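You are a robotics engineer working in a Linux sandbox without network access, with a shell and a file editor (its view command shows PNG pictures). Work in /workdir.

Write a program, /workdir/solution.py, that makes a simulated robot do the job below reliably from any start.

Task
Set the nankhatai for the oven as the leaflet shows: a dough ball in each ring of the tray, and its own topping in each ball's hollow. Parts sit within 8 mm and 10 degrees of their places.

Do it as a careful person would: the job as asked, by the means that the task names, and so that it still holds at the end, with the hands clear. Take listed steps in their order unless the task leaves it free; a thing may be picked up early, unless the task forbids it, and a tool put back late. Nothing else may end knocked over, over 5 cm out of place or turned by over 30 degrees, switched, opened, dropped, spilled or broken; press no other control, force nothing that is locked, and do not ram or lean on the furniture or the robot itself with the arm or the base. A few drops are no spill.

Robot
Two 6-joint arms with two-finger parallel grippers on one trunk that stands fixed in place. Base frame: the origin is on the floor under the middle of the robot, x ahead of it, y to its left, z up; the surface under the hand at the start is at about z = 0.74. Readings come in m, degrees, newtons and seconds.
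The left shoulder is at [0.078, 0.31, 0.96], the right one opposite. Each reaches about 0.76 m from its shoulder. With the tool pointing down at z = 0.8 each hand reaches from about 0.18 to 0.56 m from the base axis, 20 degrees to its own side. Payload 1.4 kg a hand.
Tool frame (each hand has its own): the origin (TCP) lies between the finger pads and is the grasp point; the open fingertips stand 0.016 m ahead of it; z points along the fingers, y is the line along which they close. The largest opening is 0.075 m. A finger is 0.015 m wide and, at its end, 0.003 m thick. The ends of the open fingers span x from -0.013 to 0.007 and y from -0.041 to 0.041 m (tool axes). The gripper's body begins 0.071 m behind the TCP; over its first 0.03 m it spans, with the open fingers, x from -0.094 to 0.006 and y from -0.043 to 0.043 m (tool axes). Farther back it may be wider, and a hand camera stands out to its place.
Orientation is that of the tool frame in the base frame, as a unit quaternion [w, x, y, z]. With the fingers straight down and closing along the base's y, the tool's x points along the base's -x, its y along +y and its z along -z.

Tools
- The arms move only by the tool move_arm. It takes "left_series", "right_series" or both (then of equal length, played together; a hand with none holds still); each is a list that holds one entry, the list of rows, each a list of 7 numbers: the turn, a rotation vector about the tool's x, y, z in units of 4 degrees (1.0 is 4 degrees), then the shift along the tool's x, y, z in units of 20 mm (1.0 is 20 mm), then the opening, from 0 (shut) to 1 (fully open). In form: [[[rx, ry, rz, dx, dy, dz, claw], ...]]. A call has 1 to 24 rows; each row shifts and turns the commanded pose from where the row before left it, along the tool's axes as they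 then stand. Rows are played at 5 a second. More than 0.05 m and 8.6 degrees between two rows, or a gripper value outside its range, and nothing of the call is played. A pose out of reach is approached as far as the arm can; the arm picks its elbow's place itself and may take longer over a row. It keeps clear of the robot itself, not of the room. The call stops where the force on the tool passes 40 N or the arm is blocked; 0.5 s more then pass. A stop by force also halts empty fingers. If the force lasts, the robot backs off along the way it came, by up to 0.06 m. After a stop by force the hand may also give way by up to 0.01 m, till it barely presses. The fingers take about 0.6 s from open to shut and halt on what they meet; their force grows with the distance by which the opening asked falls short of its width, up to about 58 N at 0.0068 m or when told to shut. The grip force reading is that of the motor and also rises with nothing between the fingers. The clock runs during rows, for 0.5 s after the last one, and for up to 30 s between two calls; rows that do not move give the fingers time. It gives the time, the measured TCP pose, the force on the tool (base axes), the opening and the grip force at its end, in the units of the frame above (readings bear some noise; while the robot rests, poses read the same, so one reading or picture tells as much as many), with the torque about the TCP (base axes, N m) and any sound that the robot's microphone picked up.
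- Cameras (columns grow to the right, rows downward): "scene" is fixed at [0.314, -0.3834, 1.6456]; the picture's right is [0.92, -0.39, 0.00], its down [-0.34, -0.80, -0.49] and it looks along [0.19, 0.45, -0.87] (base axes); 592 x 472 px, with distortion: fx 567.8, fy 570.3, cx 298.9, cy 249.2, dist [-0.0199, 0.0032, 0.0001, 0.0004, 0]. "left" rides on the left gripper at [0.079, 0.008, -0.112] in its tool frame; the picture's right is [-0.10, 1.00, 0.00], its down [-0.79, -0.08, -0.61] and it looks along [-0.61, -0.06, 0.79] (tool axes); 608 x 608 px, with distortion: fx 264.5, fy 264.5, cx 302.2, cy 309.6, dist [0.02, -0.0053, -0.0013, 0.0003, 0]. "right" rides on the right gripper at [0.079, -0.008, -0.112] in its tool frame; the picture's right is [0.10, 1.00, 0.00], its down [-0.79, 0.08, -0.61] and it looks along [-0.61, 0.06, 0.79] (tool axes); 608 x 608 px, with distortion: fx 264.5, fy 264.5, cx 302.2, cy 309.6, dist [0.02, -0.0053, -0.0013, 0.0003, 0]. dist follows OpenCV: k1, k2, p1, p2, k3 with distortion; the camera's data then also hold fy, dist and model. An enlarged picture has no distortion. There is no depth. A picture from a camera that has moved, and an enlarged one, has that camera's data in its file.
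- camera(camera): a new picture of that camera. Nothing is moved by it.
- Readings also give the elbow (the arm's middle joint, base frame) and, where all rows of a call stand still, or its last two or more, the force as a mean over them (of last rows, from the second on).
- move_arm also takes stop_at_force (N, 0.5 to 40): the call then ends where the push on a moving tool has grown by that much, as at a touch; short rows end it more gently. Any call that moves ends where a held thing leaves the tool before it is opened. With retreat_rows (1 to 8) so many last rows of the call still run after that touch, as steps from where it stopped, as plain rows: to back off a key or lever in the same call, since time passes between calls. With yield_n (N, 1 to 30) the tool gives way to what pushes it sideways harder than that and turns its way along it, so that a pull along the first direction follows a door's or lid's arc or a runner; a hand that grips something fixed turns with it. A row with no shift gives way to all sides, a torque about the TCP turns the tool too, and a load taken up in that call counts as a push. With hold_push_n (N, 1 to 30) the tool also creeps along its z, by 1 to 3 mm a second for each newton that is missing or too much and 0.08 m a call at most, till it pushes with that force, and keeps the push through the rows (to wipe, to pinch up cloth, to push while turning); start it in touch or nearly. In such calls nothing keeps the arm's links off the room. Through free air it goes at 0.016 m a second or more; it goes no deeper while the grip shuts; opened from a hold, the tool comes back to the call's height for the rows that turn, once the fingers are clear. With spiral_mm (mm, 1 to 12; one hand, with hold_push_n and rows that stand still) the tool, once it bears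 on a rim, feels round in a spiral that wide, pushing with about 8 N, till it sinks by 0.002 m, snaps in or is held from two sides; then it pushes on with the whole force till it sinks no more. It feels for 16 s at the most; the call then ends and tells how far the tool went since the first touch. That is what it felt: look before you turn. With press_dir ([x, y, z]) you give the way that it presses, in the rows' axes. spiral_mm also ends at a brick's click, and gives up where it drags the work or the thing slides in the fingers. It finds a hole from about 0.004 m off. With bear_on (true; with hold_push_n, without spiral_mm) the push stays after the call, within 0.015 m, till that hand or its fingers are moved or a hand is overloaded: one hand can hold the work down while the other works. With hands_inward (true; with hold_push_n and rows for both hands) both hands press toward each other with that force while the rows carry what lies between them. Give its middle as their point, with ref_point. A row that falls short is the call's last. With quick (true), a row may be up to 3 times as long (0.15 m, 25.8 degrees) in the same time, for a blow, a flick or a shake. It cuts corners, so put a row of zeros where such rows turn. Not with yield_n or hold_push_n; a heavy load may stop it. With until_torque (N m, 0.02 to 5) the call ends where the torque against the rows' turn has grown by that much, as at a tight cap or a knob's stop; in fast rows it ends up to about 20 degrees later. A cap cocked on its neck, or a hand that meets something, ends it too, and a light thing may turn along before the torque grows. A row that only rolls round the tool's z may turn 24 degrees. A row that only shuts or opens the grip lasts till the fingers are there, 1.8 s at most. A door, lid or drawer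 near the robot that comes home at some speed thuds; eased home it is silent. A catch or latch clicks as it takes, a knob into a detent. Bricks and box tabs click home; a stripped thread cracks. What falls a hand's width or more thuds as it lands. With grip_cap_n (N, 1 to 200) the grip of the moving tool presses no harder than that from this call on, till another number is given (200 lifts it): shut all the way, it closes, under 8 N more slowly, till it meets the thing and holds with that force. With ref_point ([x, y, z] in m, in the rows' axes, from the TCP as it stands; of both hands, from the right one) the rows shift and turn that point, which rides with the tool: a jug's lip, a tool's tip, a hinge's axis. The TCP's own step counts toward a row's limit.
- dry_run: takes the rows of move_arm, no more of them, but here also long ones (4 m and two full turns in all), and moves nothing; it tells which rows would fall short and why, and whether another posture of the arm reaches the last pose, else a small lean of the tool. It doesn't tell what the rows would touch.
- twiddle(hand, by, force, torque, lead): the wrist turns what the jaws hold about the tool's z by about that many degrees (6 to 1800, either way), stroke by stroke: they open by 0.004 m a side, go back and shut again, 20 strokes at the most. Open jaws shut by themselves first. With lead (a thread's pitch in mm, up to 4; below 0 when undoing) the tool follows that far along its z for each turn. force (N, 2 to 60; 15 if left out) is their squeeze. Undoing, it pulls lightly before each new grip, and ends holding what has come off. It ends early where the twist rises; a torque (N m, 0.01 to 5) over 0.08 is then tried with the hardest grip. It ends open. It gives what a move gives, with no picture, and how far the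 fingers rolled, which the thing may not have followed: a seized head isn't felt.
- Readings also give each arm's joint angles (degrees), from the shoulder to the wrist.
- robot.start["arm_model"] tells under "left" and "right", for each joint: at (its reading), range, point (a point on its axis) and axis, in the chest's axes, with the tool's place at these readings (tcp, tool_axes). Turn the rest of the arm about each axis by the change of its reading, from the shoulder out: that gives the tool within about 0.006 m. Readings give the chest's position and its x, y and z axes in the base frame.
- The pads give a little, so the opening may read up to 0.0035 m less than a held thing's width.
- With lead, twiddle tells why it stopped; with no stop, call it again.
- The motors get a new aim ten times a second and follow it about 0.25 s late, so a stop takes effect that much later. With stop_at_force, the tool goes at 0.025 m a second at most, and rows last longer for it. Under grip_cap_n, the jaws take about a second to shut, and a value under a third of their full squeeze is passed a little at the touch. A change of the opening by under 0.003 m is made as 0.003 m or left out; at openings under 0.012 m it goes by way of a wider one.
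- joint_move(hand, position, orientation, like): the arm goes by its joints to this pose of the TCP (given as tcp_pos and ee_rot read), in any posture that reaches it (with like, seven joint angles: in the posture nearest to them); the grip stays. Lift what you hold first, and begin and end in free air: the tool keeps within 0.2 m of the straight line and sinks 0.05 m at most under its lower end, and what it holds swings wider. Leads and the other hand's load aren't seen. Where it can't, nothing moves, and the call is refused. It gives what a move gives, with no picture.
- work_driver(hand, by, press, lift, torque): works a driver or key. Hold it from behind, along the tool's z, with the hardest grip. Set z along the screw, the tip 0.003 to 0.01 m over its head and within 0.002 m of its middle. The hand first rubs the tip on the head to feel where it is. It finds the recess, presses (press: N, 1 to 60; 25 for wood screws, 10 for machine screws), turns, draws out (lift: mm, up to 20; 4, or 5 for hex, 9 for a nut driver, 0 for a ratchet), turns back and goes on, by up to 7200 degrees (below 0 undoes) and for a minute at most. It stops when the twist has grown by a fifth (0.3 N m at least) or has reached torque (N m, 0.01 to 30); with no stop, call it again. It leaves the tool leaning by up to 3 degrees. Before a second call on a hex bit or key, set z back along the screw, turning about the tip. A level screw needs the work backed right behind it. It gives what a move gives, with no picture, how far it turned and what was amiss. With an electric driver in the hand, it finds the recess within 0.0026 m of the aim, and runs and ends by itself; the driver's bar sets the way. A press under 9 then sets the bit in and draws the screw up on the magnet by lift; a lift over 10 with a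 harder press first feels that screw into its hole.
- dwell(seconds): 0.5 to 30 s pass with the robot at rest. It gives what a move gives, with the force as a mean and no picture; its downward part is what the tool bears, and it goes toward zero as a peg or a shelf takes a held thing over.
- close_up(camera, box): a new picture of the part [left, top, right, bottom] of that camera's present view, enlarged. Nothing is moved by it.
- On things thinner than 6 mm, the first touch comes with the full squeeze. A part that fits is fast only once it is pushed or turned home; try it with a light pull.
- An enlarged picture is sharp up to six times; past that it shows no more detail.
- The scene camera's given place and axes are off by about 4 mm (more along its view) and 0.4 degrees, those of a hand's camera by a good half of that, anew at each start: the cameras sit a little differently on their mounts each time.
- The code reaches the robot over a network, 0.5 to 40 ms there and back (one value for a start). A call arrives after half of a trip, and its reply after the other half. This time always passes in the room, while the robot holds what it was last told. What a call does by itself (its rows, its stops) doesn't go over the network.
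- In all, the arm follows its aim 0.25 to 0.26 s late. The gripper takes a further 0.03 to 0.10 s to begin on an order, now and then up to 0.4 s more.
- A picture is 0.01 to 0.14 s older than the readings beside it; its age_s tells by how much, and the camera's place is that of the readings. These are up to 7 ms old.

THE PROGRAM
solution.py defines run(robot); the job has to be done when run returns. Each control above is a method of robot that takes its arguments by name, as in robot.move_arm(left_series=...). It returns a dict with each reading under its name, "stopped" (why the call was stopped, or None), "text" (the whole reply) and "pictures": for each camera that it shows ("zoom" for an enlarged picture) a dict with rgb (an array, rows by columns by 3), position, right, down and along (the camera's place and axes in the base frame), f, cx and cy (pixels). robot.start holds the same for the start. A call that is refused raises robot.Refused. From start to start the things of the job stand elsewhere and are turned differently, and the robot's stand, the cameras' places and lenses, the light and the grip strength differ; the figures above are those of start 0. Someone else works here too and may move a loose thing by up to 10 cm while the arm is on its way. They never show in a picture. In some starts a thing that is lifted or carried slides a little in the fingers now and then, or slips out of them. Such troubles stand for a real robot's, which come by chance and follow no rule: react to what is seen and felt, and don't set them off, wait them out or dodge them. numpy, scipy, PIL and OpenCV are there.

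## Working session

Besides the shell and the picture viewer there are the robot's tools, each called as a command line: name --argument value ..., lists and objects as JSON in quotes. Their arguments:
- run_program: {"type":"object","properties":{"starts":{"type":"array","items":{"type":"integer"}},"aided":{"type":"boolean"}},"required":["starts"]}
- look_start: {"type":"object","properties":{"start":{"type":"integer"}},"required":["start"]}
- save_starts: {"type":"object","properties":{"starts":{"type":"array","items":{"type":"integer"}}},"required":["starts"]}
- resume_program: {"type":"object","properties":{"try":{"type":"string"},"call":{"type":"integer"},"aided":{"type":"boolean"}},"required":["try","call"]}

Start 0 reads:
clock: 0.0
left_tcp_pos: [0.2758, 0.4438, 1.0167]
left_ee_rot: [0.0, -0.001, 1.0, 0.005]
left_wrist_force: [-0.4, 0.5, 0.0]
left_ft_torque: [0.06, 0.03, -0.05]
left_grip_width: 0.0751
left_grip_force: 0.0
left_joint angles: [-28.7, 5.7, 0.0, 90.3, 83.8, 90.6, -28.5]
left_elbow: [0.0998, 0.3221, 1.2229]
right_tcp_pos: [0.3, -0.1454, 0.9908]
right_ee_rot: [-0.002, 0.001, 1.0, 0.002]
right_wrist_force: [-1.2, 0.0, 0.0]
right_ft_torque: [-0.02, -0.01, -0.07]
right_grip_width: 0.0751
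right_grip_force: 0.0
right_joint angles: [28.4, 11.3, 0.0, 89.7, 79.1, 89.7, 28.5]
right_elbow: [0.123, -0.2658, 1.2189]
chest position: [-0.0, 0.0, 0.9599]
chest axes: [[1.0, 0.0, 0.0], [0.0, 1.0, 0.0], [0.0, 0.0, 1.0]]
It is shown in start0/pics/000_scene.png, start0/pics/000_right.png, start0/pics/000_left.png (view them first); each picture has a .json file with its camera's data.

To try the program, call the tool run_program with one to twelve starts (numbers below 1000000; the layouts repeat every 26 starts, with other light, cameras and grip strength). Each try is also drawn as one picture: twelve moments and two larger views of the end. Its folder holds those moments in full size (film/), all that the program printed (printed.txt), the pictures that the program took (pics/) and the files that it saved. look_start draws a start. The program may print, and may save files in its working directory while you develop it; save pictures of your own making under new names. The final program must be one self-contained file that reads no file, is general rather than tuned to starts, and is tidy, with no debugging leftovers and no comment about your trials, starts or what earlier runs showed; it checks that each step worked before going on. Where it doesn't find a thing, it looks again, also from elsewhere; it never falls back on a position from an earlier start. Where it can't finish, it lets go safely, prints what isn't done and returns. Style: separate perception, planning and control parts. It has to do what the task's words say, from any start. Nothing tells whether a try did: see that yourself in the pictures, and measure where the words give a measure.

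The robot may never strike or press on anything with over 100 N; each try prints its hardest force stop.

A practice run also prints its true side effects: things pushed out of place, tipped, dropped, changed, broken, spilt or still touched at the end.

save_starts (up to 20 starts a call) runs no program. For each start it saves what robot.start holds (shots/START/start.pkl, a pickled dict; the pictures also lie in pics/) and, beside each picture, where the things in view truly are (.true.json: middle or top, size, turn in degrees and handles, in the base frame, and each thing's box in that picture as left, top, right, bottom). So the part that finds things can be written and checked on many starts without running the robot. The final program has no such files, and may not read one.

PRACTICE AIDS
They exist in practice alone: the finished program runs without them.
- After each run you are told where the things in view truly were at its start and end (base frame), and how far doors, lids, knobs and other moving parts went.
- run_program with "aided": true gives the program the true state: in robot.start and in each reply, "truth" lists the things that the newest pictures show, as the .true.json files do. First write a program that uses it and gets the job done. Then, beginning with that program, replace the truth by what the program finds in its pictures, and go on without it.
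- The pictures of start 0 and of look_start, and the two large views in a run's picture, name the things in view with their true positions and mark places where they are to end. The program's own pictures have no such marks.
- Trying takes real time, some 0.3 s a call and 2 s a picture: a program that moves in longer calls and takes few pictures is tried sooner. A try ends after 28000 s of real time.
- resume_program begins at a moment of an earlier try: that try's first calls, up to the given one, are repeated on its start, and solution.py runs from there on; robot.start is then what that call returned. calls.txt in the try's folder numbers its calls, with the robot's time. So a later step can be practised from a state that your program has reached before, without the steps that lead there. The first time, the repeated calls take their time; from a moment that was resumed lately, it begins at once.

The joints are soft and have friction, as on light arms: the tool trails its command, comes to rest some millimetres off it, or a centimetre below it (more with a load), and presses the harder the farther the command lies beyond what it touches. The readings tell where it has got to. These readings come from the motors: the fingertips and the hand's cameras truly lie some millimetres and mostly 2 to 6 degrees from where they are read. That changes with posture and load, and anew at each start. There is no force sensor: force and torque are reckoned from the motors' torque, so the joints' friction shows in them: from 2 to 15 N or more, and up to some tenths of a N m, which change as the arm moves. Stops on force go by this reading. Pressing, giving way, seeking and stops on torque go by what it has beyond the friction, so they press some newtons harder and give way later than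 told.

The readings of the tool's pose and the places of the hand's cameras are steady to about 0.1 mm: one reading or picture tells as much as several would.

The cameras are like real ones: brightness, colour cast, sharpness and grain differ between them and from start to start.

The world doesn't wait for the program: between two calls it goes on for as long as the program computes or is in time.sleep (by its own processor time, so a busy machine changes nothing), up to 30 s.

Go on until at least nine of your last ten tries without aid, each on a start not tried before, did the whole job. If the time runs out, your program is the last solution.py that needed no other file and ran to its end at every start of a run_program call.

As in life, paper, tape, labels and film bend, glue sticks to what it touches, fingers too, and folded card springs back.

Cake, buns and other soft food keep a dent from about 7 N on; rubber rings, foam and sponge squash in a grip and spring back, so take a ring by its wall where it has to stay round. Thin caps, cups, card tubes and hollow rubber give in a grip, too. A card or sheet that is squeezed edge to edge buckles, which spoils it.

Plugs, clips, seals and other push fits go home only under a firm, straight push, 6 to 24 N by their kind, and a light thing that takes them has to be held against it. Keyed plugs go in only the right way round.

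```bash
cd /workdir; ls -laR . | head -50; for f in start0/pics/*.json; do echo $f; cat $f; echo; done; nproc; python3 -V
```

```text
.:
total 16
drwxr-xr-x  4 agent agent 4096 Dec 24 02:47 .
drwxr-xr-x 22 root  root  4096 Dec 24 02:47 ..
drwxr-xr-x  2 agent agent 4096 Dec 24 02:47 pics
drwxr-xr-x  3 agent agent 4096 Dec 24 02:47 start0

./pics:
total 8
drwxr-xr-x 2 agent agent 4096 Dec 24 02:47 .
drwxr-xr-x 4 agent agent 4096 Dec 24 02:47 ..

./start0:
total 12
drwxr-xr-x 3 agent agent 4096 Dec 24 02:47 .
drwxr-xr-x 4 agent agent 4096 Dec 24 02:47 ..
drwxr-xr-x 2 agent agent 4096 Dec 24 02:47 pics

./start0/pics:
total 1316
drwxr-xr-x 2 agent agent   4096 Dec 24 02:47 .
drwxr-xr-x 3 agent agent   4096 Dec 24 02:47 ..
-rw-r--r-- 1 agent agent    273 Jan  1  1970 000_left.json
-rw-r--r-- 1 agent agent 425451 Jan  1  1970 000_left.png
-rw-r--r-- 1 agent agent    276 Jan  1  1970 000_right.json
-rw-r--r-- 1 agent agent 494394 Jan  1  1970 000_right.png
-rw-r--r-- 1 agent agent    275 Jan  1  1970 000_scene.json
-rw-r--r-- 1 agent agent 402436 Jan  1  1970 000_scene.png
start0/pics/000_left.json
{"position": [0.1953, 0.4509, 1.13], "right": [0.0951, 0.9954, 0.0113], "down": [0.7878, -0.0822, 0.6104], "along": [0.6085, -0.0492, -0.792], "f": 264.5, "cx": 302.2, "cy": 309.6, "fy": 264.5, "dist": [0.02, -0.0053, -0.0013, 0.0003, 0], "model": "radial", "age_s": 0.017}
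start0/pics/000_right.json
{"position": [0.2218, -0.1528, 1.1023], "right": [-0.0967, 0.9953, 0.0042], "down": [0.7898, 0.0742, 0.6089], "along": [0.6056, 0.0622, -0.7932], "f": 264.5, "cx": 302.2, "cy": 309.6, "fy": 264.5, "dist": [0.02, -0.0053, -0.0013, 0.0003, 0], "model": "radial", "age_s": 0.046}
start0/pics/000_scene.json
{"position": [0.314, -0.3834, 1.6456], "right": [0.9188, -0.3947, 0.0], "down": [-0.3439, -0.8005, -0.4908], "along": [0.1937, 0.451, -0.8713], "f": 567.8, "cx": 298.9, "cy": 249.2, "fy": 570.3, "dist": [-0.0199, 0.0032, 0.0001, 0.0004, 0], "model": "radial", "age_s": 0.031}
2
Python 3.13.15
```

View /workdir/start0/pics/000_scene.png

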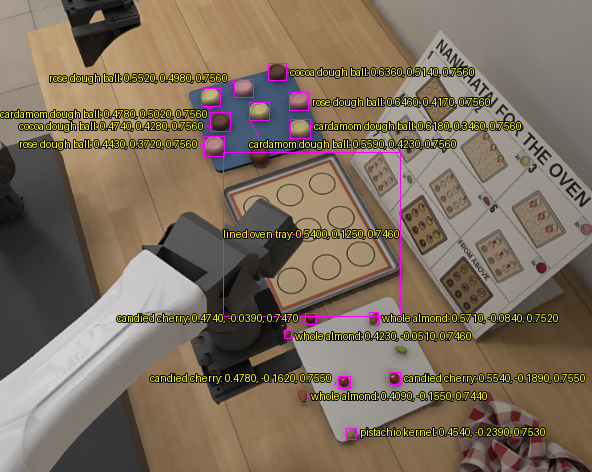

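View /workdir/start0/pics/000_right.png

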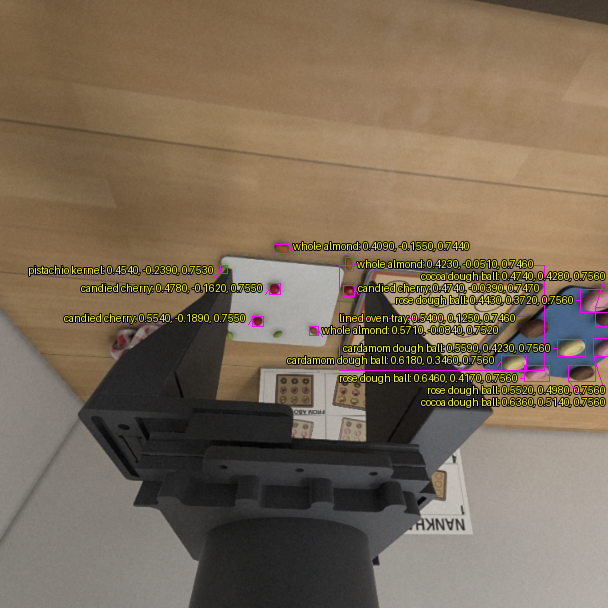

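View /workdir/start0/pics/000_left.png

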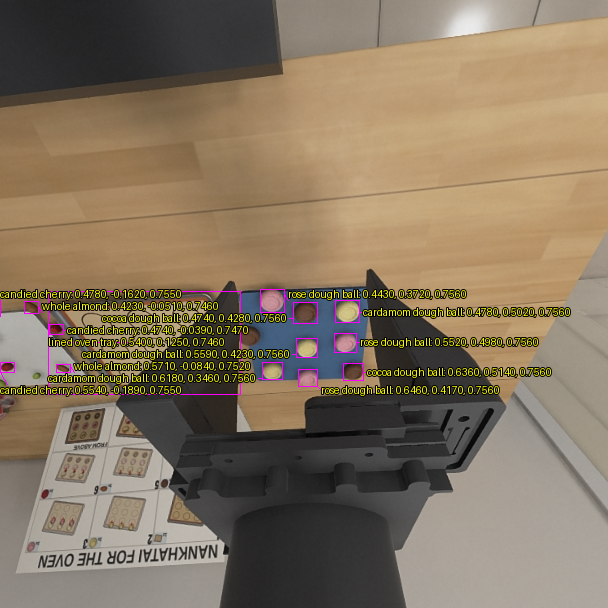

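save_starts --starts '[0,1,2,3,4,5,6,7,8,9,10,11,12]'

```text
shots/0: start.pkl, pics/000_scene.true.json, pics/000_right.true.json, pics/000_left.true.json
shots/1: start.pkl, pics/000_scene.true.json, pics/000_right.true.json, pics/000_left.true.json
shots/2: start.pkl, pics/000_scene.true.json, pics/000_right.true.json, pics/000_left.true.json
shots/3: start.pkl, pics/000_scene.true.json, pics/000_right.true.json, pics/000_left.true.json
shots/4: start.pkl, pics/000_scene.true.json, pics/000_right.true.json, pics/000_left.true.json
shots/5: start.pkl, pics/000_scene.true.json, pics/000_right.true.json, pics/000_left.true.json
shots/6: start.pkl, pics/000_scene.true.json, pics/000_right.true.json, pics/000_left.true.json
shots/7: start.pkl, pics/000_scene.true.json, pics/000_right.true.json, pics/000_left.true.json
shots/8: start.pkl, pics/000_scene.true.json, pics/000_right.true.json, pics/000_left.true.json
shots/9: start.pkl, pics/000_scene.true.json, pics/000_right.true.json, pics/000_left.true.json
shots/10: start.pkl, pics/000_scene.true.json, pics/000_right.true.json, pics/000_left.true.json
shots/11: start.pkl, pics/000_scene.true.json, pics/000_right.true.json, pics/000_left.true.json
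shots/12: start.pkl, pics/000_scene.true.json, pics/000_right.true.json, pics/000_left.true.json
```

look_start --start 1

```text
clock: 0.0
left_tcp_pos: [0.2912, 0.4138, 0.9511]
left_ee_rot: [-0.005, 0.0, 1.0, 0.003]
left_wrist_force: [0.6, -0.1, -0.6]
left_ft_torque: [0.0, 0.02, -0.01]
left_grip_width: 0.0751
left_grip_force: 0.1
left_joint angles: [-22.2, 6.3, 0.0, 104.5, 69.5, 90.5, -22.2]
left_elbow: [0.1051, 0.3191, 1.2222]
right_tcp_pos: [0.3321, -0.2135, 0.9543]
right_ee_rot: [0.003, 0.0, 1.0, 0.004]
right_wrist_force: [-0.3, -0.7, 0.2]
right_ft_torque: [0.04, 0.02, 0.0]
right_grip_width: 0.0751
right_grip_force: 0.1
right_joint angles: [15.1, 12.0, 0.0, 97.1, 70.5, 89.6, 15.1]
right_elbow: [0.1321, -0.2799, 1.2181]
chest position: [0.0, -0.0, 0.96]
chest axes: [[1.0, 0.0, 0.0], [0.0, 1.0, 0.0], [0.0, 0.0, 1.0]]
pictures: runs/002_start1/pics/000_scene.png, runs/002_start1/pics/000_right.png, runs/002_start1/pics/000_left.png
```

save_starts --starts '[13,14,15,16,17,18,19,20,21,22,23,24,25]'

```text
shots/13: start.pkl, pics/000_scene.true.json, pics/000_right.true.json, pics/000_left.true.json
shots/14: start.pkl, pics/000_scene.true.json, pics/000_right.true.json, pics/000_left.true.json
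shots/15: start.pkl, pics/000_scene.true.json, pics/000_right.true.json, pics/000_left.true.json
shots/16: start.pkl, pics/000_scene.true.json, pics/000_right.true.json, pics/000_left.true.json
shots/17: start.pkl, pics/000_scene.true.json, pics/000_right.true.json, pics/000_left.true.json
shots/18: start.pkl, pics/000_scene.true.json, pics/000_right.true.json, pics/000_left.true.json
shots/19: start.pkl, pics/000_scene.true.json, pics/000_right.true.json, pics/000_left.true.json
shots/20: start.pkl, pics/000_scene.true.json, pics/000_right.true.json, pics/000_left.true.json
shots/21: start.pkl, pics/000_scene.true.json, pics/000_right.true.json, pics/000_left.true.json
shots/22: start.pkl, pics/000_scene.true.json, pics/000_right.true.json, pics/000_left.true.json
shots/23: start.pkl, pics/000_scene.true.json, pics/000_right.true.json, pics/000_left.true.json
shots/24: start.pkl, pics/000_scene.true.json, pics/000_right.true.json, pics/000_left.true.json
shots/25: start.pkl, pics/000_scene.true.json, pics/000_right.true.json, pics/000_left.true.json
```

```bash
cd /workdir; ls -R shots/0; cat shots/0/pics/000_scene.true.json; python3 -c "
import pickle
d=pickle.load(open('shots/0/start.pkl','rb'))
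for k,v in d.items():
    if k=='pictures':
        for c,p in v.items(): print(c,{a:(b if a!='rgb' else b.shape) for a,b in p.items()})
    else: print(k,repr(v))
"; python3 -c "import cv2,scipy,numpy;print(cv2.__version__,scipy.__version__,numpy.__version__)"; pip list 2>/dev/null
```

```text
shots/0:
pics
start.pkl

shots/0/pics:
000_left.json
000_left.png
000_left.true.json
000_right.json
000_right.png
000_right.true.json
000_scene.json
000_scene.png
000_scene.true.json
{"time_s": 0.0, "things": [{"name": "lined oven tray", "centre": [0.54, 0.125, 0.746], "size": [0.29, 0.24, 0.013], "yaw": -90.0, "tilt": 0, "foot_top_z": [0.74, 0.753], "box": [223, 152, 400, 316]}, {"name": "cardamom dough ball", "centre": [0.559, 0.423, 0.756], "size": [0.041, 0.04, 0.017], "yaw": -103.0, "tilt": 0, "foot_top_z": [0.748, 0.765], "box": [249, 102, 269, 120]}, {"name": "whole almond", "centre": [0.571, -0.084, 0.752], "size": [0.024, 0.014, 0.009], "yaw": 41.0, "tilt": 0, "foot_top_z": [0.748, 0.757], "box": [369, 312, 378, 325]}, {"name": "cardamom dough ball", "centre": [0.618, 0.346, 0.756], "size": [0.041, 0.04, 0.017], "yaw": -93.0, "tilt": 0, "foot_top_z": [0.748, 0.765], "box": [290, 119, 310, 138]}, {"name": "whole almond", "centre": [0.409, -0.155, 0.744], "size": [0.024, 0.014, 0.009], "yaw": -99.0, "tilt": 180, "foot_top_z": [0.74, 0.749], "box": [297, 389, 307, 403]}, {"name": "cardamom dough ball", "centre": [0.478, 0.502, 0.756], "size": [0.041, 0.04, 0.017], "yaw": -93.0, "tilt": 0, "foot_top_z": [0.748, 0.765], "box": [201, 88, 220, 106]}, {"name": "whole almond", "centre": [0.423, -0.051, 0.746], "size": [0.024, 0.014, 0.009], "yaw": -156.0, "tilt": 72, "foot_top_z": [0.737, 0.756], "box": [284, 330, 291, 338]}, {"name": "rose dough ball", "centre": [0.443, 0.372, 0.756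], "size": [0.041, 0.04, 0.017], "yaw": 101.0, "tilt": 0, "foot_top_z": [0.748, 0.765], "box": [204, 136, 224, 156]}, {"name": "candied cherry", "centre": [0.478, -0.162, 0.755], "size": [0.018, 0.018, 0.014], "yaw": -5.0, "tilt": 0, "foot_top_z": [0.748, 0.762], "box": [338, 376, 350, 388]}, {"name": "rose dough ball", "centre": [0.552, 0.498, 0.756], "size": [0.041, 0.04, 0.017], "yaw": -93.0, "tilt": 0, "foot_top_z": [0.748, 0.765], "box": [234, 79, 253, 97]}, {"name": "candied cherry", "centre": [0.554, -0.189, 0.755], "size": [0.018, 0.018, 0.014], "yaw": 127.0, "tilt": 0, "foot_top_z": [0.748, 0.762], "box": [389, 372, 400, 384]}, {"name": "rose dough ball", "centre": [0.646, 0.417, 0.756], "size": [0.041, 0.04, 0.017], "yaw": -30.0, "tilt": 0, "foot_top_z": [0.748, 0.765], "box": [289, 92, 308, 110]}, {"name": "candied cherry", "centre": [0.474, -0.039, 0.747], "size": [0.018, 0.018, 0.014], "yaw": -76.0, "tilt": 0, "foot_top_z": [0.74, 0.754], "box": [305, 313, 316, 324]}, {"name": "cocoa dough ball", "centre": [0.636, 0.514, 0.756], "size": [0.041, 0.04, 0.017], "yaw": 33.0, "tilt": 0, "foot_top_z": [0.748, 0.765], "box": [268, 63, 286, 80]}, {"name": "pistachio kernel", "centre": [0.454, -0.239, 0.753], "size": [0.02, 0.011, 0.01], "yaw": 23.0, "tilt": 0, "foot_top_z": [0.748, 0.758], "box": [346, 428, 356, 439]}, {"name": "cocoa dough ball", "centre": [0.474, 0.428, 0.756], "size": [0.041, 0.04, 0.017], "yaw": -93.0, "tilt": 0, "foot_top_z": [0.748, 0.765], "box": [210, 112, 230, 131]}]}stopped None
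text 'clock: 0.0\nleft_tcp_pos: [0.2758, 0.4438, 1.0167]\nleft_ee_rot: [0.0, -0.001, 1.0, 0.005]\nleft_wrist_force: [-0.4, 0.5, 0.0]\nleft_ft_torque: [0.06, 0.03, -0.05]\nleft_grip_width: 0.0751\nleft_grip_force: 0.0\nleft_joint angles: [-28.7, 5.7, 0.0, 90.3, 83.8, 90.6, -28.5]\nleft_elbow: [0.0998, 0.3221, 1.2229]\nright_tcp_pos: [0.3, -0.1454, 0.9908]\nright_ee_rot: [-0.002, 0.001, 1.0, 0.002]\nright_wrist_force: [-1.2, 0.0, 0.0]\nright_ft_torque: [-0.02, -0.01, -0.07]\nright_grip_width: 0.0751\nright_grip_force: 0.0\nright_joint angles: [28.4, 11.3, 0.0, 89.7, 79.1, 89.7, 28.5]\nright_elbow: [0.123, -0.2658, 1.2189]\nchest position: [-0.0, 0.0, 0.9599]\nchest axes: [[1.0, 0.0, 0.0], [0.0, 1.0, 0.0], [0.0, 0.0, 1.0]]'
clock 0.0
left_tcp_pos [0.2758, 0.4438, 1.0167]
left_ee_rot [0.0, -0.001, 1.0, 0.005]
left_wrist_force [-0.4, 0.5, 0.0]
left_ft_torque [0.06, 0.03, -0.05]
left_grip_width 0.0751
left_grip_force 0.0
left_joint angles [-28.7, 5.7, 0.0, 90.3, 83.8, 90.6, -28.5]
left_elbow [0.0998, 0.3221, 1.2229]
right_tcp_pos [0.3, -0.1454, 0.9908]
right_ee_rot [-0.002, 0.001, 1.0, 0.002]
right_wrist_force [-1.2, 0.0, 0.0]
right_ft_torque [-0.02, -0.01, -0.07]
right_grip_width 0.0751
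right_grip_force 0.0
right_joint angles [28.4, 11.3, 0.0, 89.7, 79.1, 89.7, 28.5]
right_elbow [0.123, -0.2658, 1.2189]
chest position [-0.0, 0.0, 0.9599]
chest axes [[1.0, 0.0, 0.0], [0.0, 1.0, 0.0], [0.0, 0.0, 1.0]]
scene {'position': array([ 0.314 , -0.3834,  1.6456]), 'right': array([ 0.9188, -0.3947,  0.    ]), 'down': array([-0.3439, -0.8005, -0.4908]), 'along': array([ 0.1937,  0.451 , -0.8713]), 'f': 567.8, 'cx': 298.9, 'cy': 249.2, 'fy': 570.3, 'dist': array([-0.0199,  0.0032,  0.0001,  0.0004,  0.    ]), 'model': 'radial', 'age_s': 0.031, 'rgb': (472, 592, 3)}
right {'position': array([ 0.2218, -0.1528,  1.1023]), 'right': array([-0.0967,  0.9953,  0.0042]), 'down': array([0.7898, 0.0742, 0.6089]), 'along': array([ 0.6056,  0.0622, -0.7932]), 'f': 264.5, 'cx': 302.2, 'cy': 309.6, 'fy': 264.5, 'dist': array([ 0.02  , -0.0053, -0.0013,  0.0003,  0.    ]), 'model': 'radial', 'age_s': 0.046, 'rgb': (608, 608, 3)}
left {'position': array([0.1953, 0.4509, 1.13  ]), 'right': array([0.0951, 0.9954, 0.0113]), 'down': array([ 0.7878, -0.0822,  0.6104]), 'along': array([ 0.6085, -0.0492, -0.792 ]), 'f': 264.5, 'cx': 302.2, 'cy': 309.6, 'fy': 264.5, 'dist': array([ 0.02  , -0.0053, -0.0013,  0.0003,  0.    ]), 'model': 'radial', 'age_s': 0.017, 'rgb': (608, 608, 3)}
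arm_model {'left': {'at': [-28.66, 5.68, 0.0, 90.27, 83.78, 90.56, -28.55], 'range': [[-148.0, 173.0], [-88.0, 118.0], [0.0, 0.0], [2.0, 175.0], [-88.0, 88.0], [2.0, 178.0], [-118.0, 118.0]], 'point': [[0.06, 0.3, -0.0409], [0.0776, 0.3096, 0.0], [0.0776, 0.3096, 0.0], [0.1005, 0.3221, 0.2627], [0.3198, 0.442, 0.297], [0.3547, 0.4611, 0.2231], [0.3201, 0.4425, 0.1877]], 'axis': [[0.0, 0.0, -1.0], [-0.4796, 0.8775, 0.0], [0.0, 0.0, 0.0], [-0.4796, 0.8775, 0.0], [-0.4796, 0.8775, 0.0], [0.8775, 0.4796, 0.0046], [0.0006, -0.0108, 0.9999]], 'slides': [False, False, False, False, False, False, False], 'tcp': [0.276, 0.4438, 0.0567], 'tool_axes': [[-1.0, -0.002, 0.0006], [-0.002, 0.9999, 0.0108], [-0.0006, 0.0108, -0.9999]]}, 'right': {'at': [28.39, 11.32, 0.0, 89.72, 79.08, 89.72, 28.45], 'range': [[-148.0, 173.0], [-88.0, 118.0], [0.0, 0.0], [2.0, 175.0], [-88.0, 88.0], [2.0, 178.0], [-118.0, 118.0]], 'point': [[0.06, -0.3, -0.0409], [0.0776, -0.2905, 0.0], [0.0776, -0.2905, 0.0], [0.1232, -0.2658, 0.2589], [0.3448, -0.1461, 0.2709], [0.3794, -0.1274, 0.1968], [0.3445, -0.146, 0.1616]], 'axis': [[0.0, 0.0, 1.0], [-0.4754, 0.8797, 0.0], [0.0, 0.0, 0.0], [-0.4754, 0.8797, 0.0], [-0.4754, 0.8797, 0.0], [-0.8797, -0.4754, 0.002], [-0.0041, 0.0033, -1.0]], 'slides': [False, False, False, False, False, False, False], 'tcp': [0.3, -0.1455, 0.0307], 'tool_axes': [[-1.0, 0.0012, 0.0041], [0.0012, 1.0, 0.0033], [-0.0041, 0.0033, -1.0]]}}
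4.12.0 1.16.1 2.3.5
```

View /workdir/runs/002_start1/pics/000_scene.png

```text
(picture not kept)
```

```bash
cd /workdir; mkdir -p viz; cat > mont.py <<'E'
import pickle,cv2,numpy as np,sys
for g,rng in enumerate([range(0,9),range(9,18),range(18,26)]):
    ims=[]
    for s in rng:
        d=pickle.load(open(f'shots/{s}/start.pkl','rb'))
        im=d['pictures']['scene']['rgb'][:,:,::-1].copy()
        p=d['pictures']['scene']
        print(s,im.shape,p['position'],p['along'],p['f'],d['pictures']['left']['f'],d['pictures']['left']['rgb'].shape,d['left_tcp_pos'],d['right_tcp_pos'],d['chest position'])
        im=cv2.resize(im,(592,472))
        cv2.putText(im,str(s),(5,25),0,0.9,(0,255,255),2)
        ims.append(im)
    while len(ims)<9: ims.append(np.zeros_like(ims[0]))
    cv2.imwrite(f'viz/m{g}.png',np.vstack([np.hstack(ims[i*3:i*3+3]) for i in range(3)]))
E
python3 mont.py
```

```text
0 (472, 592, 3) [ 0.314  -0.3834  1.6456] [ 0.1937  0.451  -0.8713] 567.8 264.5 (608, 608, 3) [0.2758, 0.4438, 1.0167] [0.3, -0.1454, 0.9908] [-0.0, 0.0, 0.9599]
1 (472, 592, 3) [0.2363 0.1577 1.7932] [ 0.2078 -0.1237 -0.9703] 523.1 264.5 (608, 608, 3) [0.2912, 0.4138, 0.9511] [0.3321, -0.2135, 0.9543] [0.0, -0.0, 0.96]
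2 (472, 592, 3) [0.1086 0.0651 1.7572] [ 0.3678 -0.0103 -0.9298] 556.8 264.5 (608, 608, 3) [0.3032, 0.3899, 0.9832] [0.2793, -0.2784, 0.9536] [0.0, -0.0001, 0.96]
3 (472, 592, 3) [0.1857 0.1228 1.8044] [ 0.3232 -0.0781 -0.9431] 490.8 264.5 (608, 608, 3) [0.3534, 0.4842, 0.9548] [0.3469, -0.1884, 0.9544] [-0.0, 0.0, 0.9599]
4 (472, 592, 3) [-0.0329  0.8011  2.0056] [ 0.3151 -0.44   -0.8409] 643.5 264.5 (608, 608, 3) [0.2504, 0.4786, 0.9938] [0.2739, -0.4486, 0.9523] [-0.0, 0.0, 0.96]
5 (472, 592, 3) [0.24   0.1019 1.7936] [ 0.214   0.0511 -0.9755] 566.1 264.5 (608, 608, 3) [0.2757, 0.4443, 1.0111] [0.355, -0.1722, 0.9541] [0.0002, 0.0001, 0.96]
6 (472, 592, 3) [0.3013 0.3336 1.7778] [ 0.1366 -0.2294 -0.9637] 510.2 264.5 (608, 608, 3) [0.279, 0.4396, 0.9533] [0.3502, -0.2297, 0.9539] [0.0, -0.0, 0.96]
7 (472, 592, 3) [0.1738 0.9862 1.6856] [ 0.2513 -0.7025 -0.6659] 643.5 264.5 (608, 608, 3) [0.2852, 0.4271, 0.9535] [0.3095, -0.243, 1.0261] [-0.0001, 0.0002, 0.96]
8 (472, 592, 3) [ 0.0668 -0.5016  1.9033] [ 0.3072  0.4709 -0.827 ] 643.5 264.5 (608, 608, 3) [0.3497, 0.4883, 0.9551] [0.3519, -0.178, 0.9545] [-0.0001, 0.0, 0.96]
9 (472, 592, 3) [0.2769 0.1119 1.7804] [ 0.2094 -0.0118 -0.9778] 576.3 264.5 (608, 608, 3) [0.2758, 0.4455, 0.9534] [0.2873, -0.1691, 1.0163] [0.0, 0.0, 0.96]
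10 (472, 592, 3) [ 0.3003 -0.1251  1.7992] [ 0.1574  0.2101 -0.9649] 551.4 264.5 (608, 608, 3) [0.2922, 0.418, 0.9529] [0.2826, -0.1767, 1.0233] [0.0, -0.0001, 0.96]
11 (472, 592, 3) [ 0.1832 -0.3737  1.5626] [ 0.328   0.5104 -0.7949] 604.6 264.5 (608, 608, 3) [0.3306, 0.5177, 0.9548] [0.3163, -0.108, 0.9746] [-0.0, 0.0, 0.9597]
12 (472, 592, 3) [ 0.0988 -0.0729  1.8606] [ 0.3487  0.1202 -0.9295] 505.0 264.5 (608, 608, 3) [0.3041, 0.5502, 0.9564] [0.275, -0.4409, 0.9521] [-0.0001, 0.0001, 0.96]
13 (472, 592, 3) [0.2654 0.1424 1.7808] [ 0.1896  0.022  -0.9816] 547.0 264.5 (608, 608, 3) [0.2491, 0.4781, 1.0043] [0.321, -0.0885, 0.9543] [0.0, 0.0001, 0.96]
14 (472, 592, 3) [0.2221 0.2829 1.7735] [ 0.285  -0.2244 -0.9319] 546.9 264.5 (608, 608, 3) [0.2778, 0.4467, 0.9886] [0.2897, -0.1646, 1.015] [-0.0001, -0.0, 0.9602]
15 (472, 592, 3) [0.2371 0.2501 1.7938] [ 0.2741 -0.144  -0.9509] 565.8 264.5 (608, 608, 3) [0.2726, 0.4483, 1.0178] [0.3551, -0.1725, 0.9541] [0.0001, 0.0, 0.9601]
16 (472, 592, 3) [0.2365 0.2698 1.9162] [ 0.2339 -0.0935 -0.9677] 576.8 264.5 (608, 608, 3) [0.3138, 0.542, 0.9556] [0.2719, -0.4498, 0.9522] [0.0002, -0.0001, 0.9602]
17 (472, 592, 3) [ 0.0242 -0.4514  1.9254] [ 0.3202  0.4411 -0.8384] 643.5 264.5 (608, 608, 3) [0.2782, 0.4414, 1.0194] [0.2748, -0.19, 1.0162] [0.0, 0.0, 0.9599]
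18 (472, 592, 3) [ 0.0874 -0.4184  1.5346] [ 0.4227  0.4774 -0.7703] 527.8 264.5 (608, 608, 3) [0.2955, 0.4117, 1.0005] [0.3135, -0.239, 0.9541] [0.0001, -0.0, 0.9598]
19 (472, 592, 3) [ 0.3101 -0.4405  1.6368] [ 0.2115  0.428  -0.8787] 553.1 264.5 (608, 608, 3) [0.3614, 0.4703, 0.9543] [0.3174, -0.2343, 0.9541] [-0.0, -0.0001, 0.96]
20 (472, 592, 3) [ 0.1469 -0.3886  1.5377] [ 0.3794  0.5223 -0.7637] 530.9 264.5 (608, 608, 3) [0.2649, 0.463, 0.9761] [0.3051, -0.1308, 0.9946] [0.0002, 0.0001, 0.9599]
21 (472, 592, 3) [0.1814 1.2356 1.3013] [ 0.2553 -0.8949 -0.3661] 643.5 264.5 (608, 608, 3) [0.2896, 0.4275, 0.9534] [0.2311, -0.4955, 0.9876] [-0.0002, -0.0001, 0.9599]
22 (472, 592, 3) [0.2405 0.3557 1.7914] [ 0.2249 -0.1971 -0.9542] 523.8 264.5 (608, 608, 3) [0.2467, 0.4809, 0.9923] [0.3058, -0.1334, 0.985] [-0.0001, 0.0001, 0.9601]
23 (472, 592, 3) [ 0.2974 -0.3877  1.5678] [ 0.2139  0.5554 -0.8036] 574.1 264.5 (608, 608, 3) [0.3092, 0.5452, 0.9558] [0.3225, -0.0877, 0.9546] [-0.0, -0.0, 0.9599]
24 (472, 592, 3) [0.0718 0.0936 1.7554] [ 0.3444  0.0619 -0.9368] 571.2 264.5 (608, 608, 3) [0.2673, 0.454, 1.0132] [0.3552, -0.172, 0.9544] [-0.0002, -0.0001, 0.9598]
25 (472, 592, 3) [0.2859 0.3502 1.769 ] [ 0.2067 -0.2435 -0.9476] 529.7 264.5 (608, 608, 3) [0.3285, 0.5205, 0.9561] [0.2945, -0.1551, 1.0244] [-0.0001, -0.0001, 0.96]
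```

View /workdir/viz/m0.png

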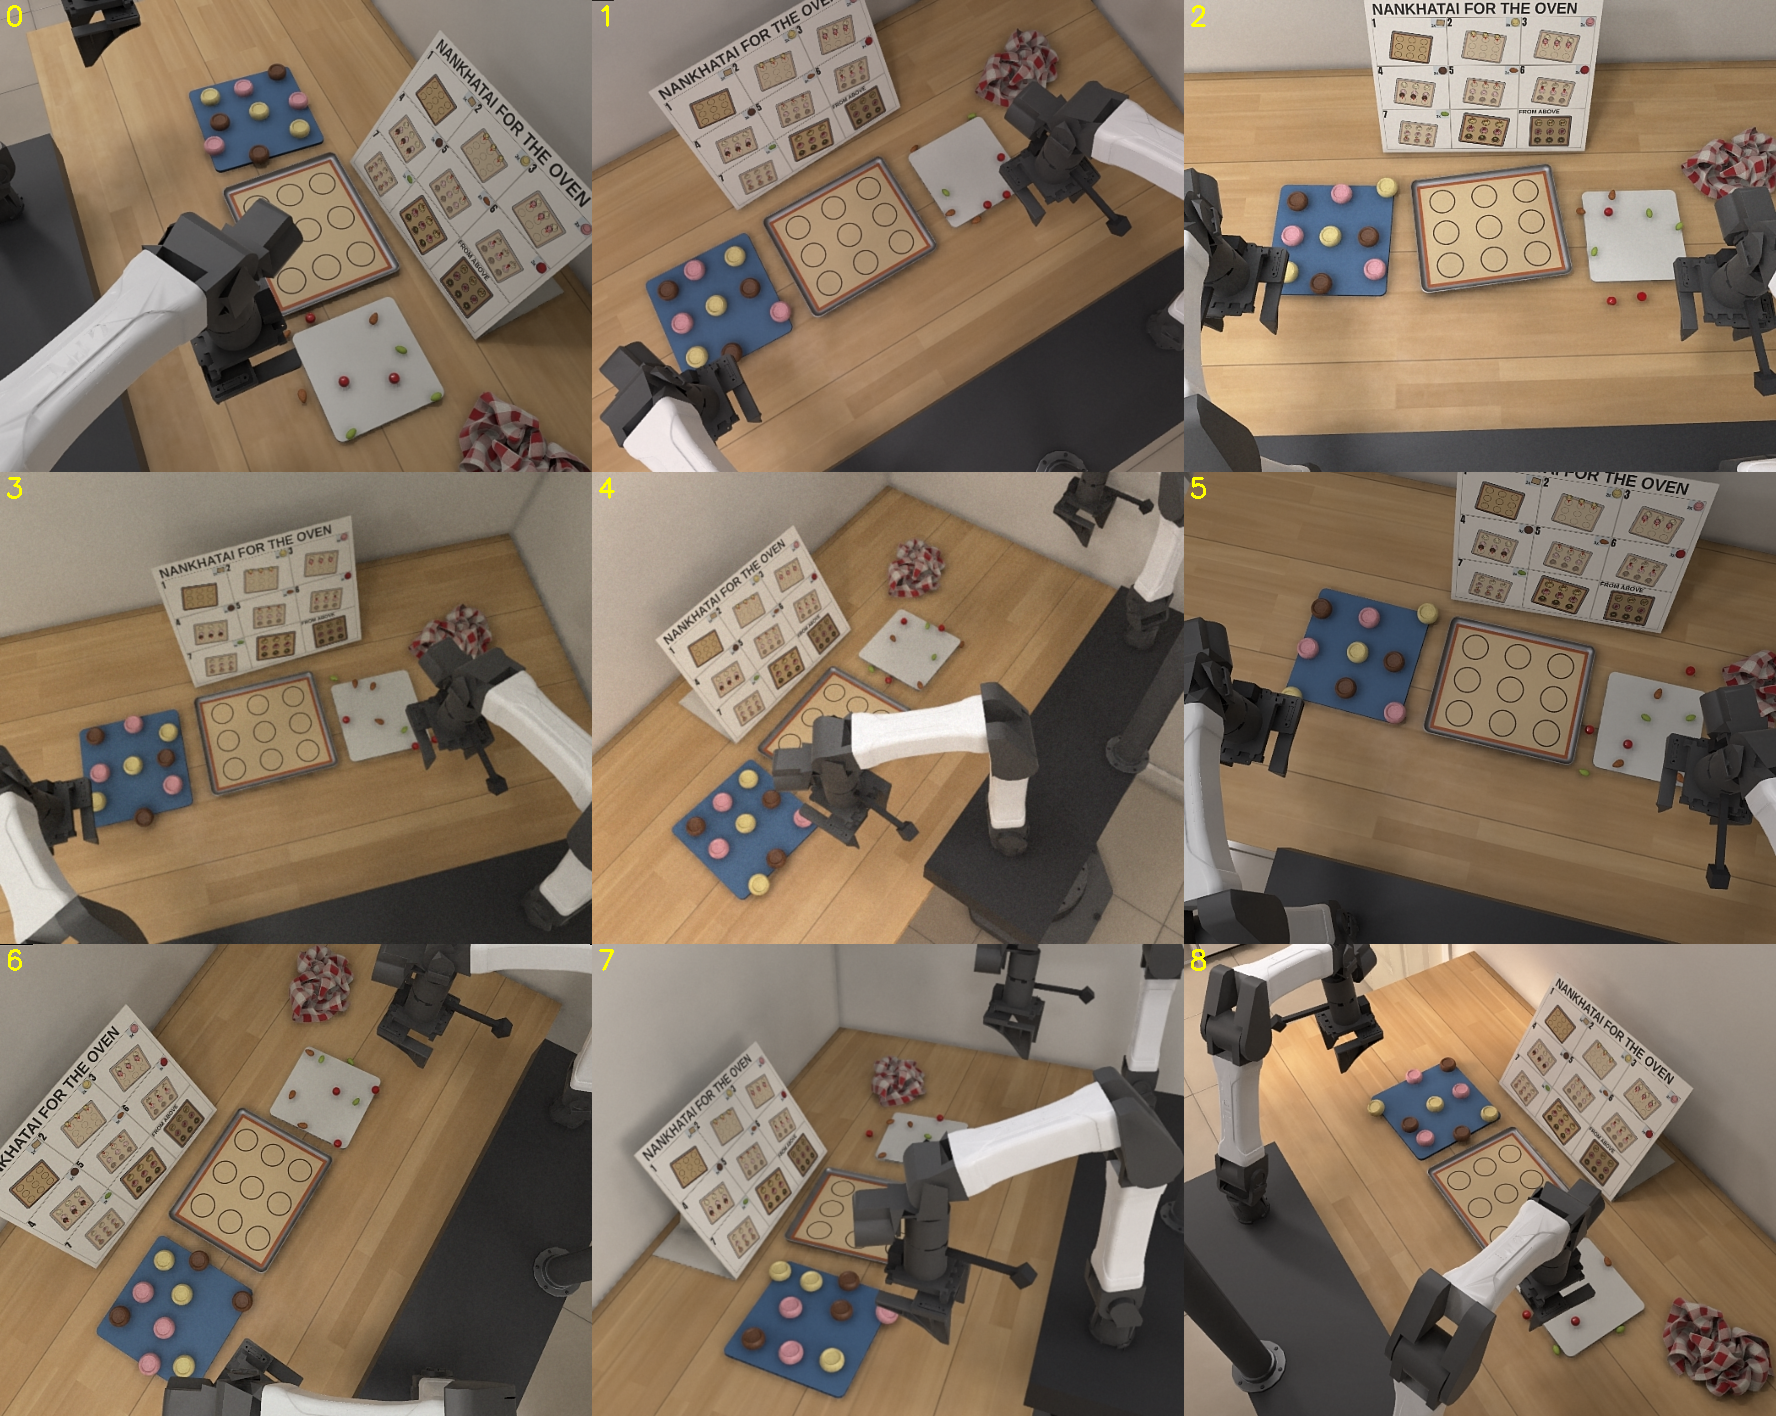

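View /workdir/viz/m1.png

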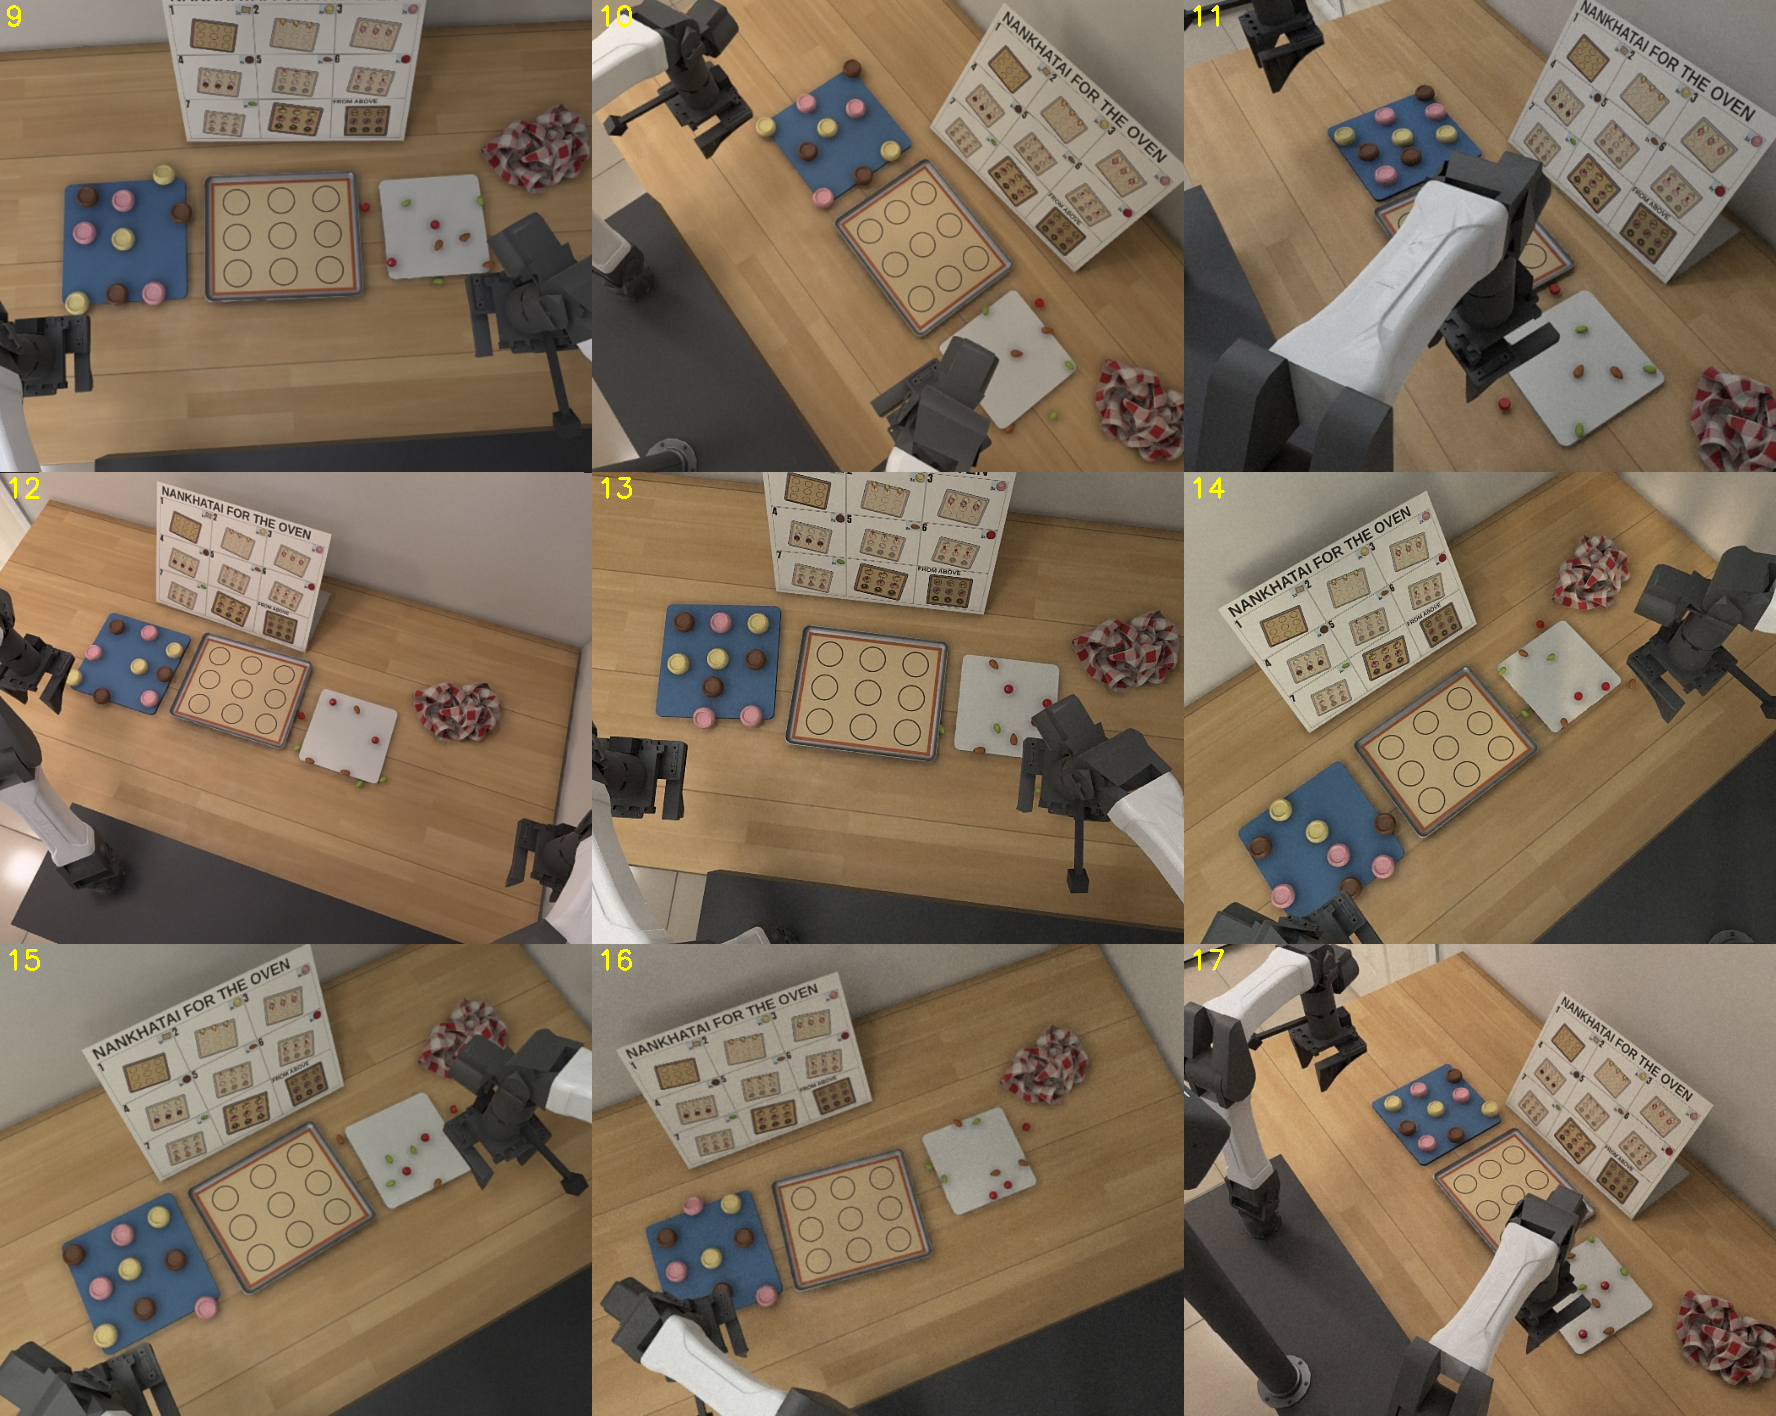

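View /workdir/viz/m2.png

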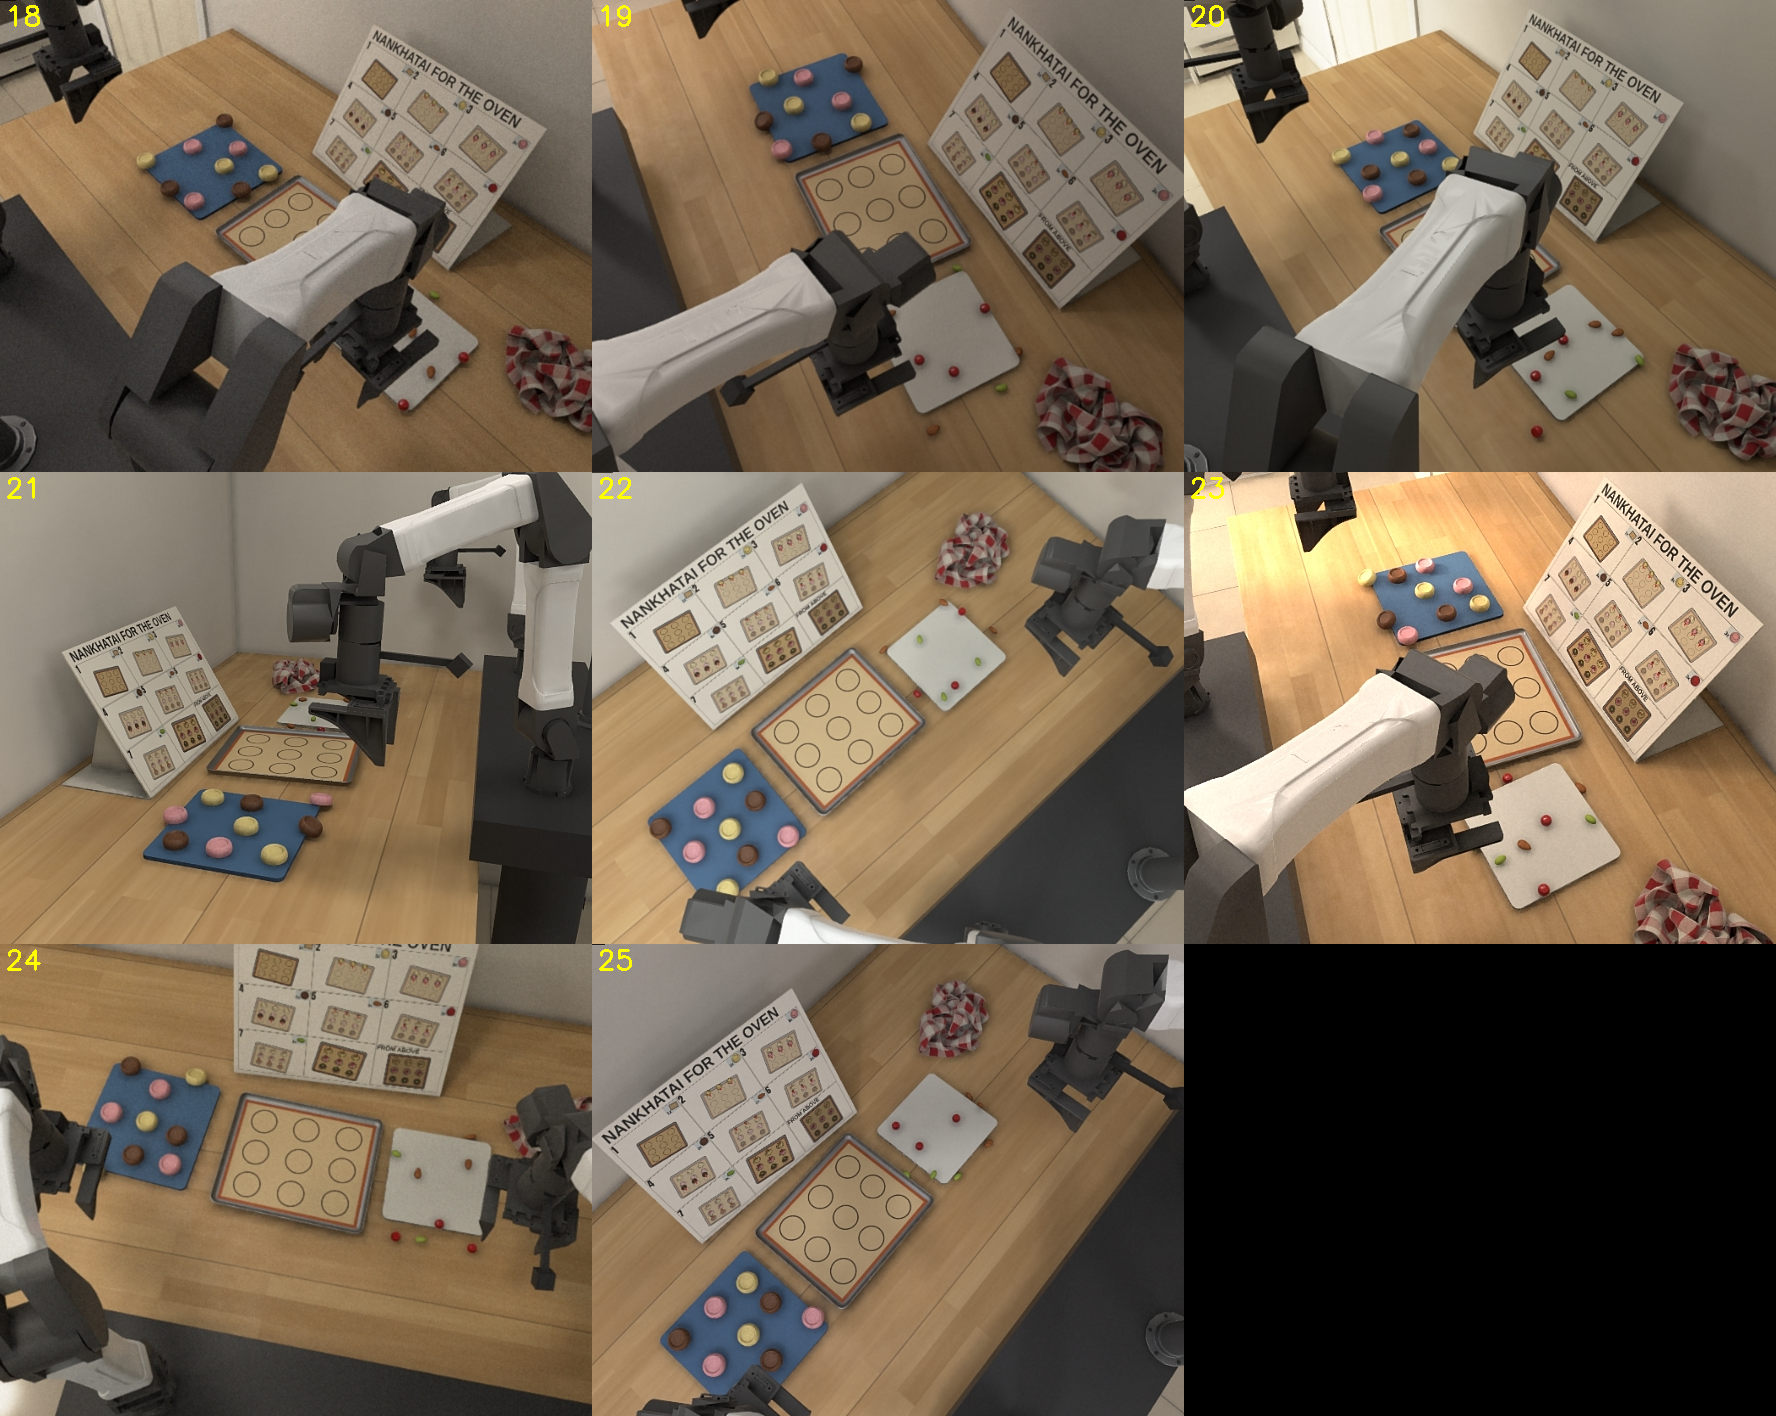

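```bash
cd /workdir; cat > solution.py <<'E'
import numpy as np, json
def run(robot):
    print([a for a in dir(robot) if not a.startswith('_')])
    print(json.dumps(robot.start.get('truth'))[:3000])
    for box in ([180,0,420,160],[190,15,270,70],[265,15,345,70],[335,15,415,70],[190,62,270,112],[260,62,340,112],[330,62,410,112],[195,105,270,155],[262,105,337,155],[332,105,407,155],[80,170,230,310],[385,175,515,310],[220,160,395,300]):
        r=robot.close_up(camera='scene',box=box)
        z=r['pictures']['zoom']
        print({k:(v if k!='rgb' else v.shape) for k,v in z.items()})
    print(r['text'])
    r=robot.close_up(camera='left',box=[200,250,400,450])
    z=r['pictures']['zoom']
    print({k:(v if k!='rgb' else v.shape) for k,v in z.items()})
    print(r.keys())
E
```

```text
(no output)
```

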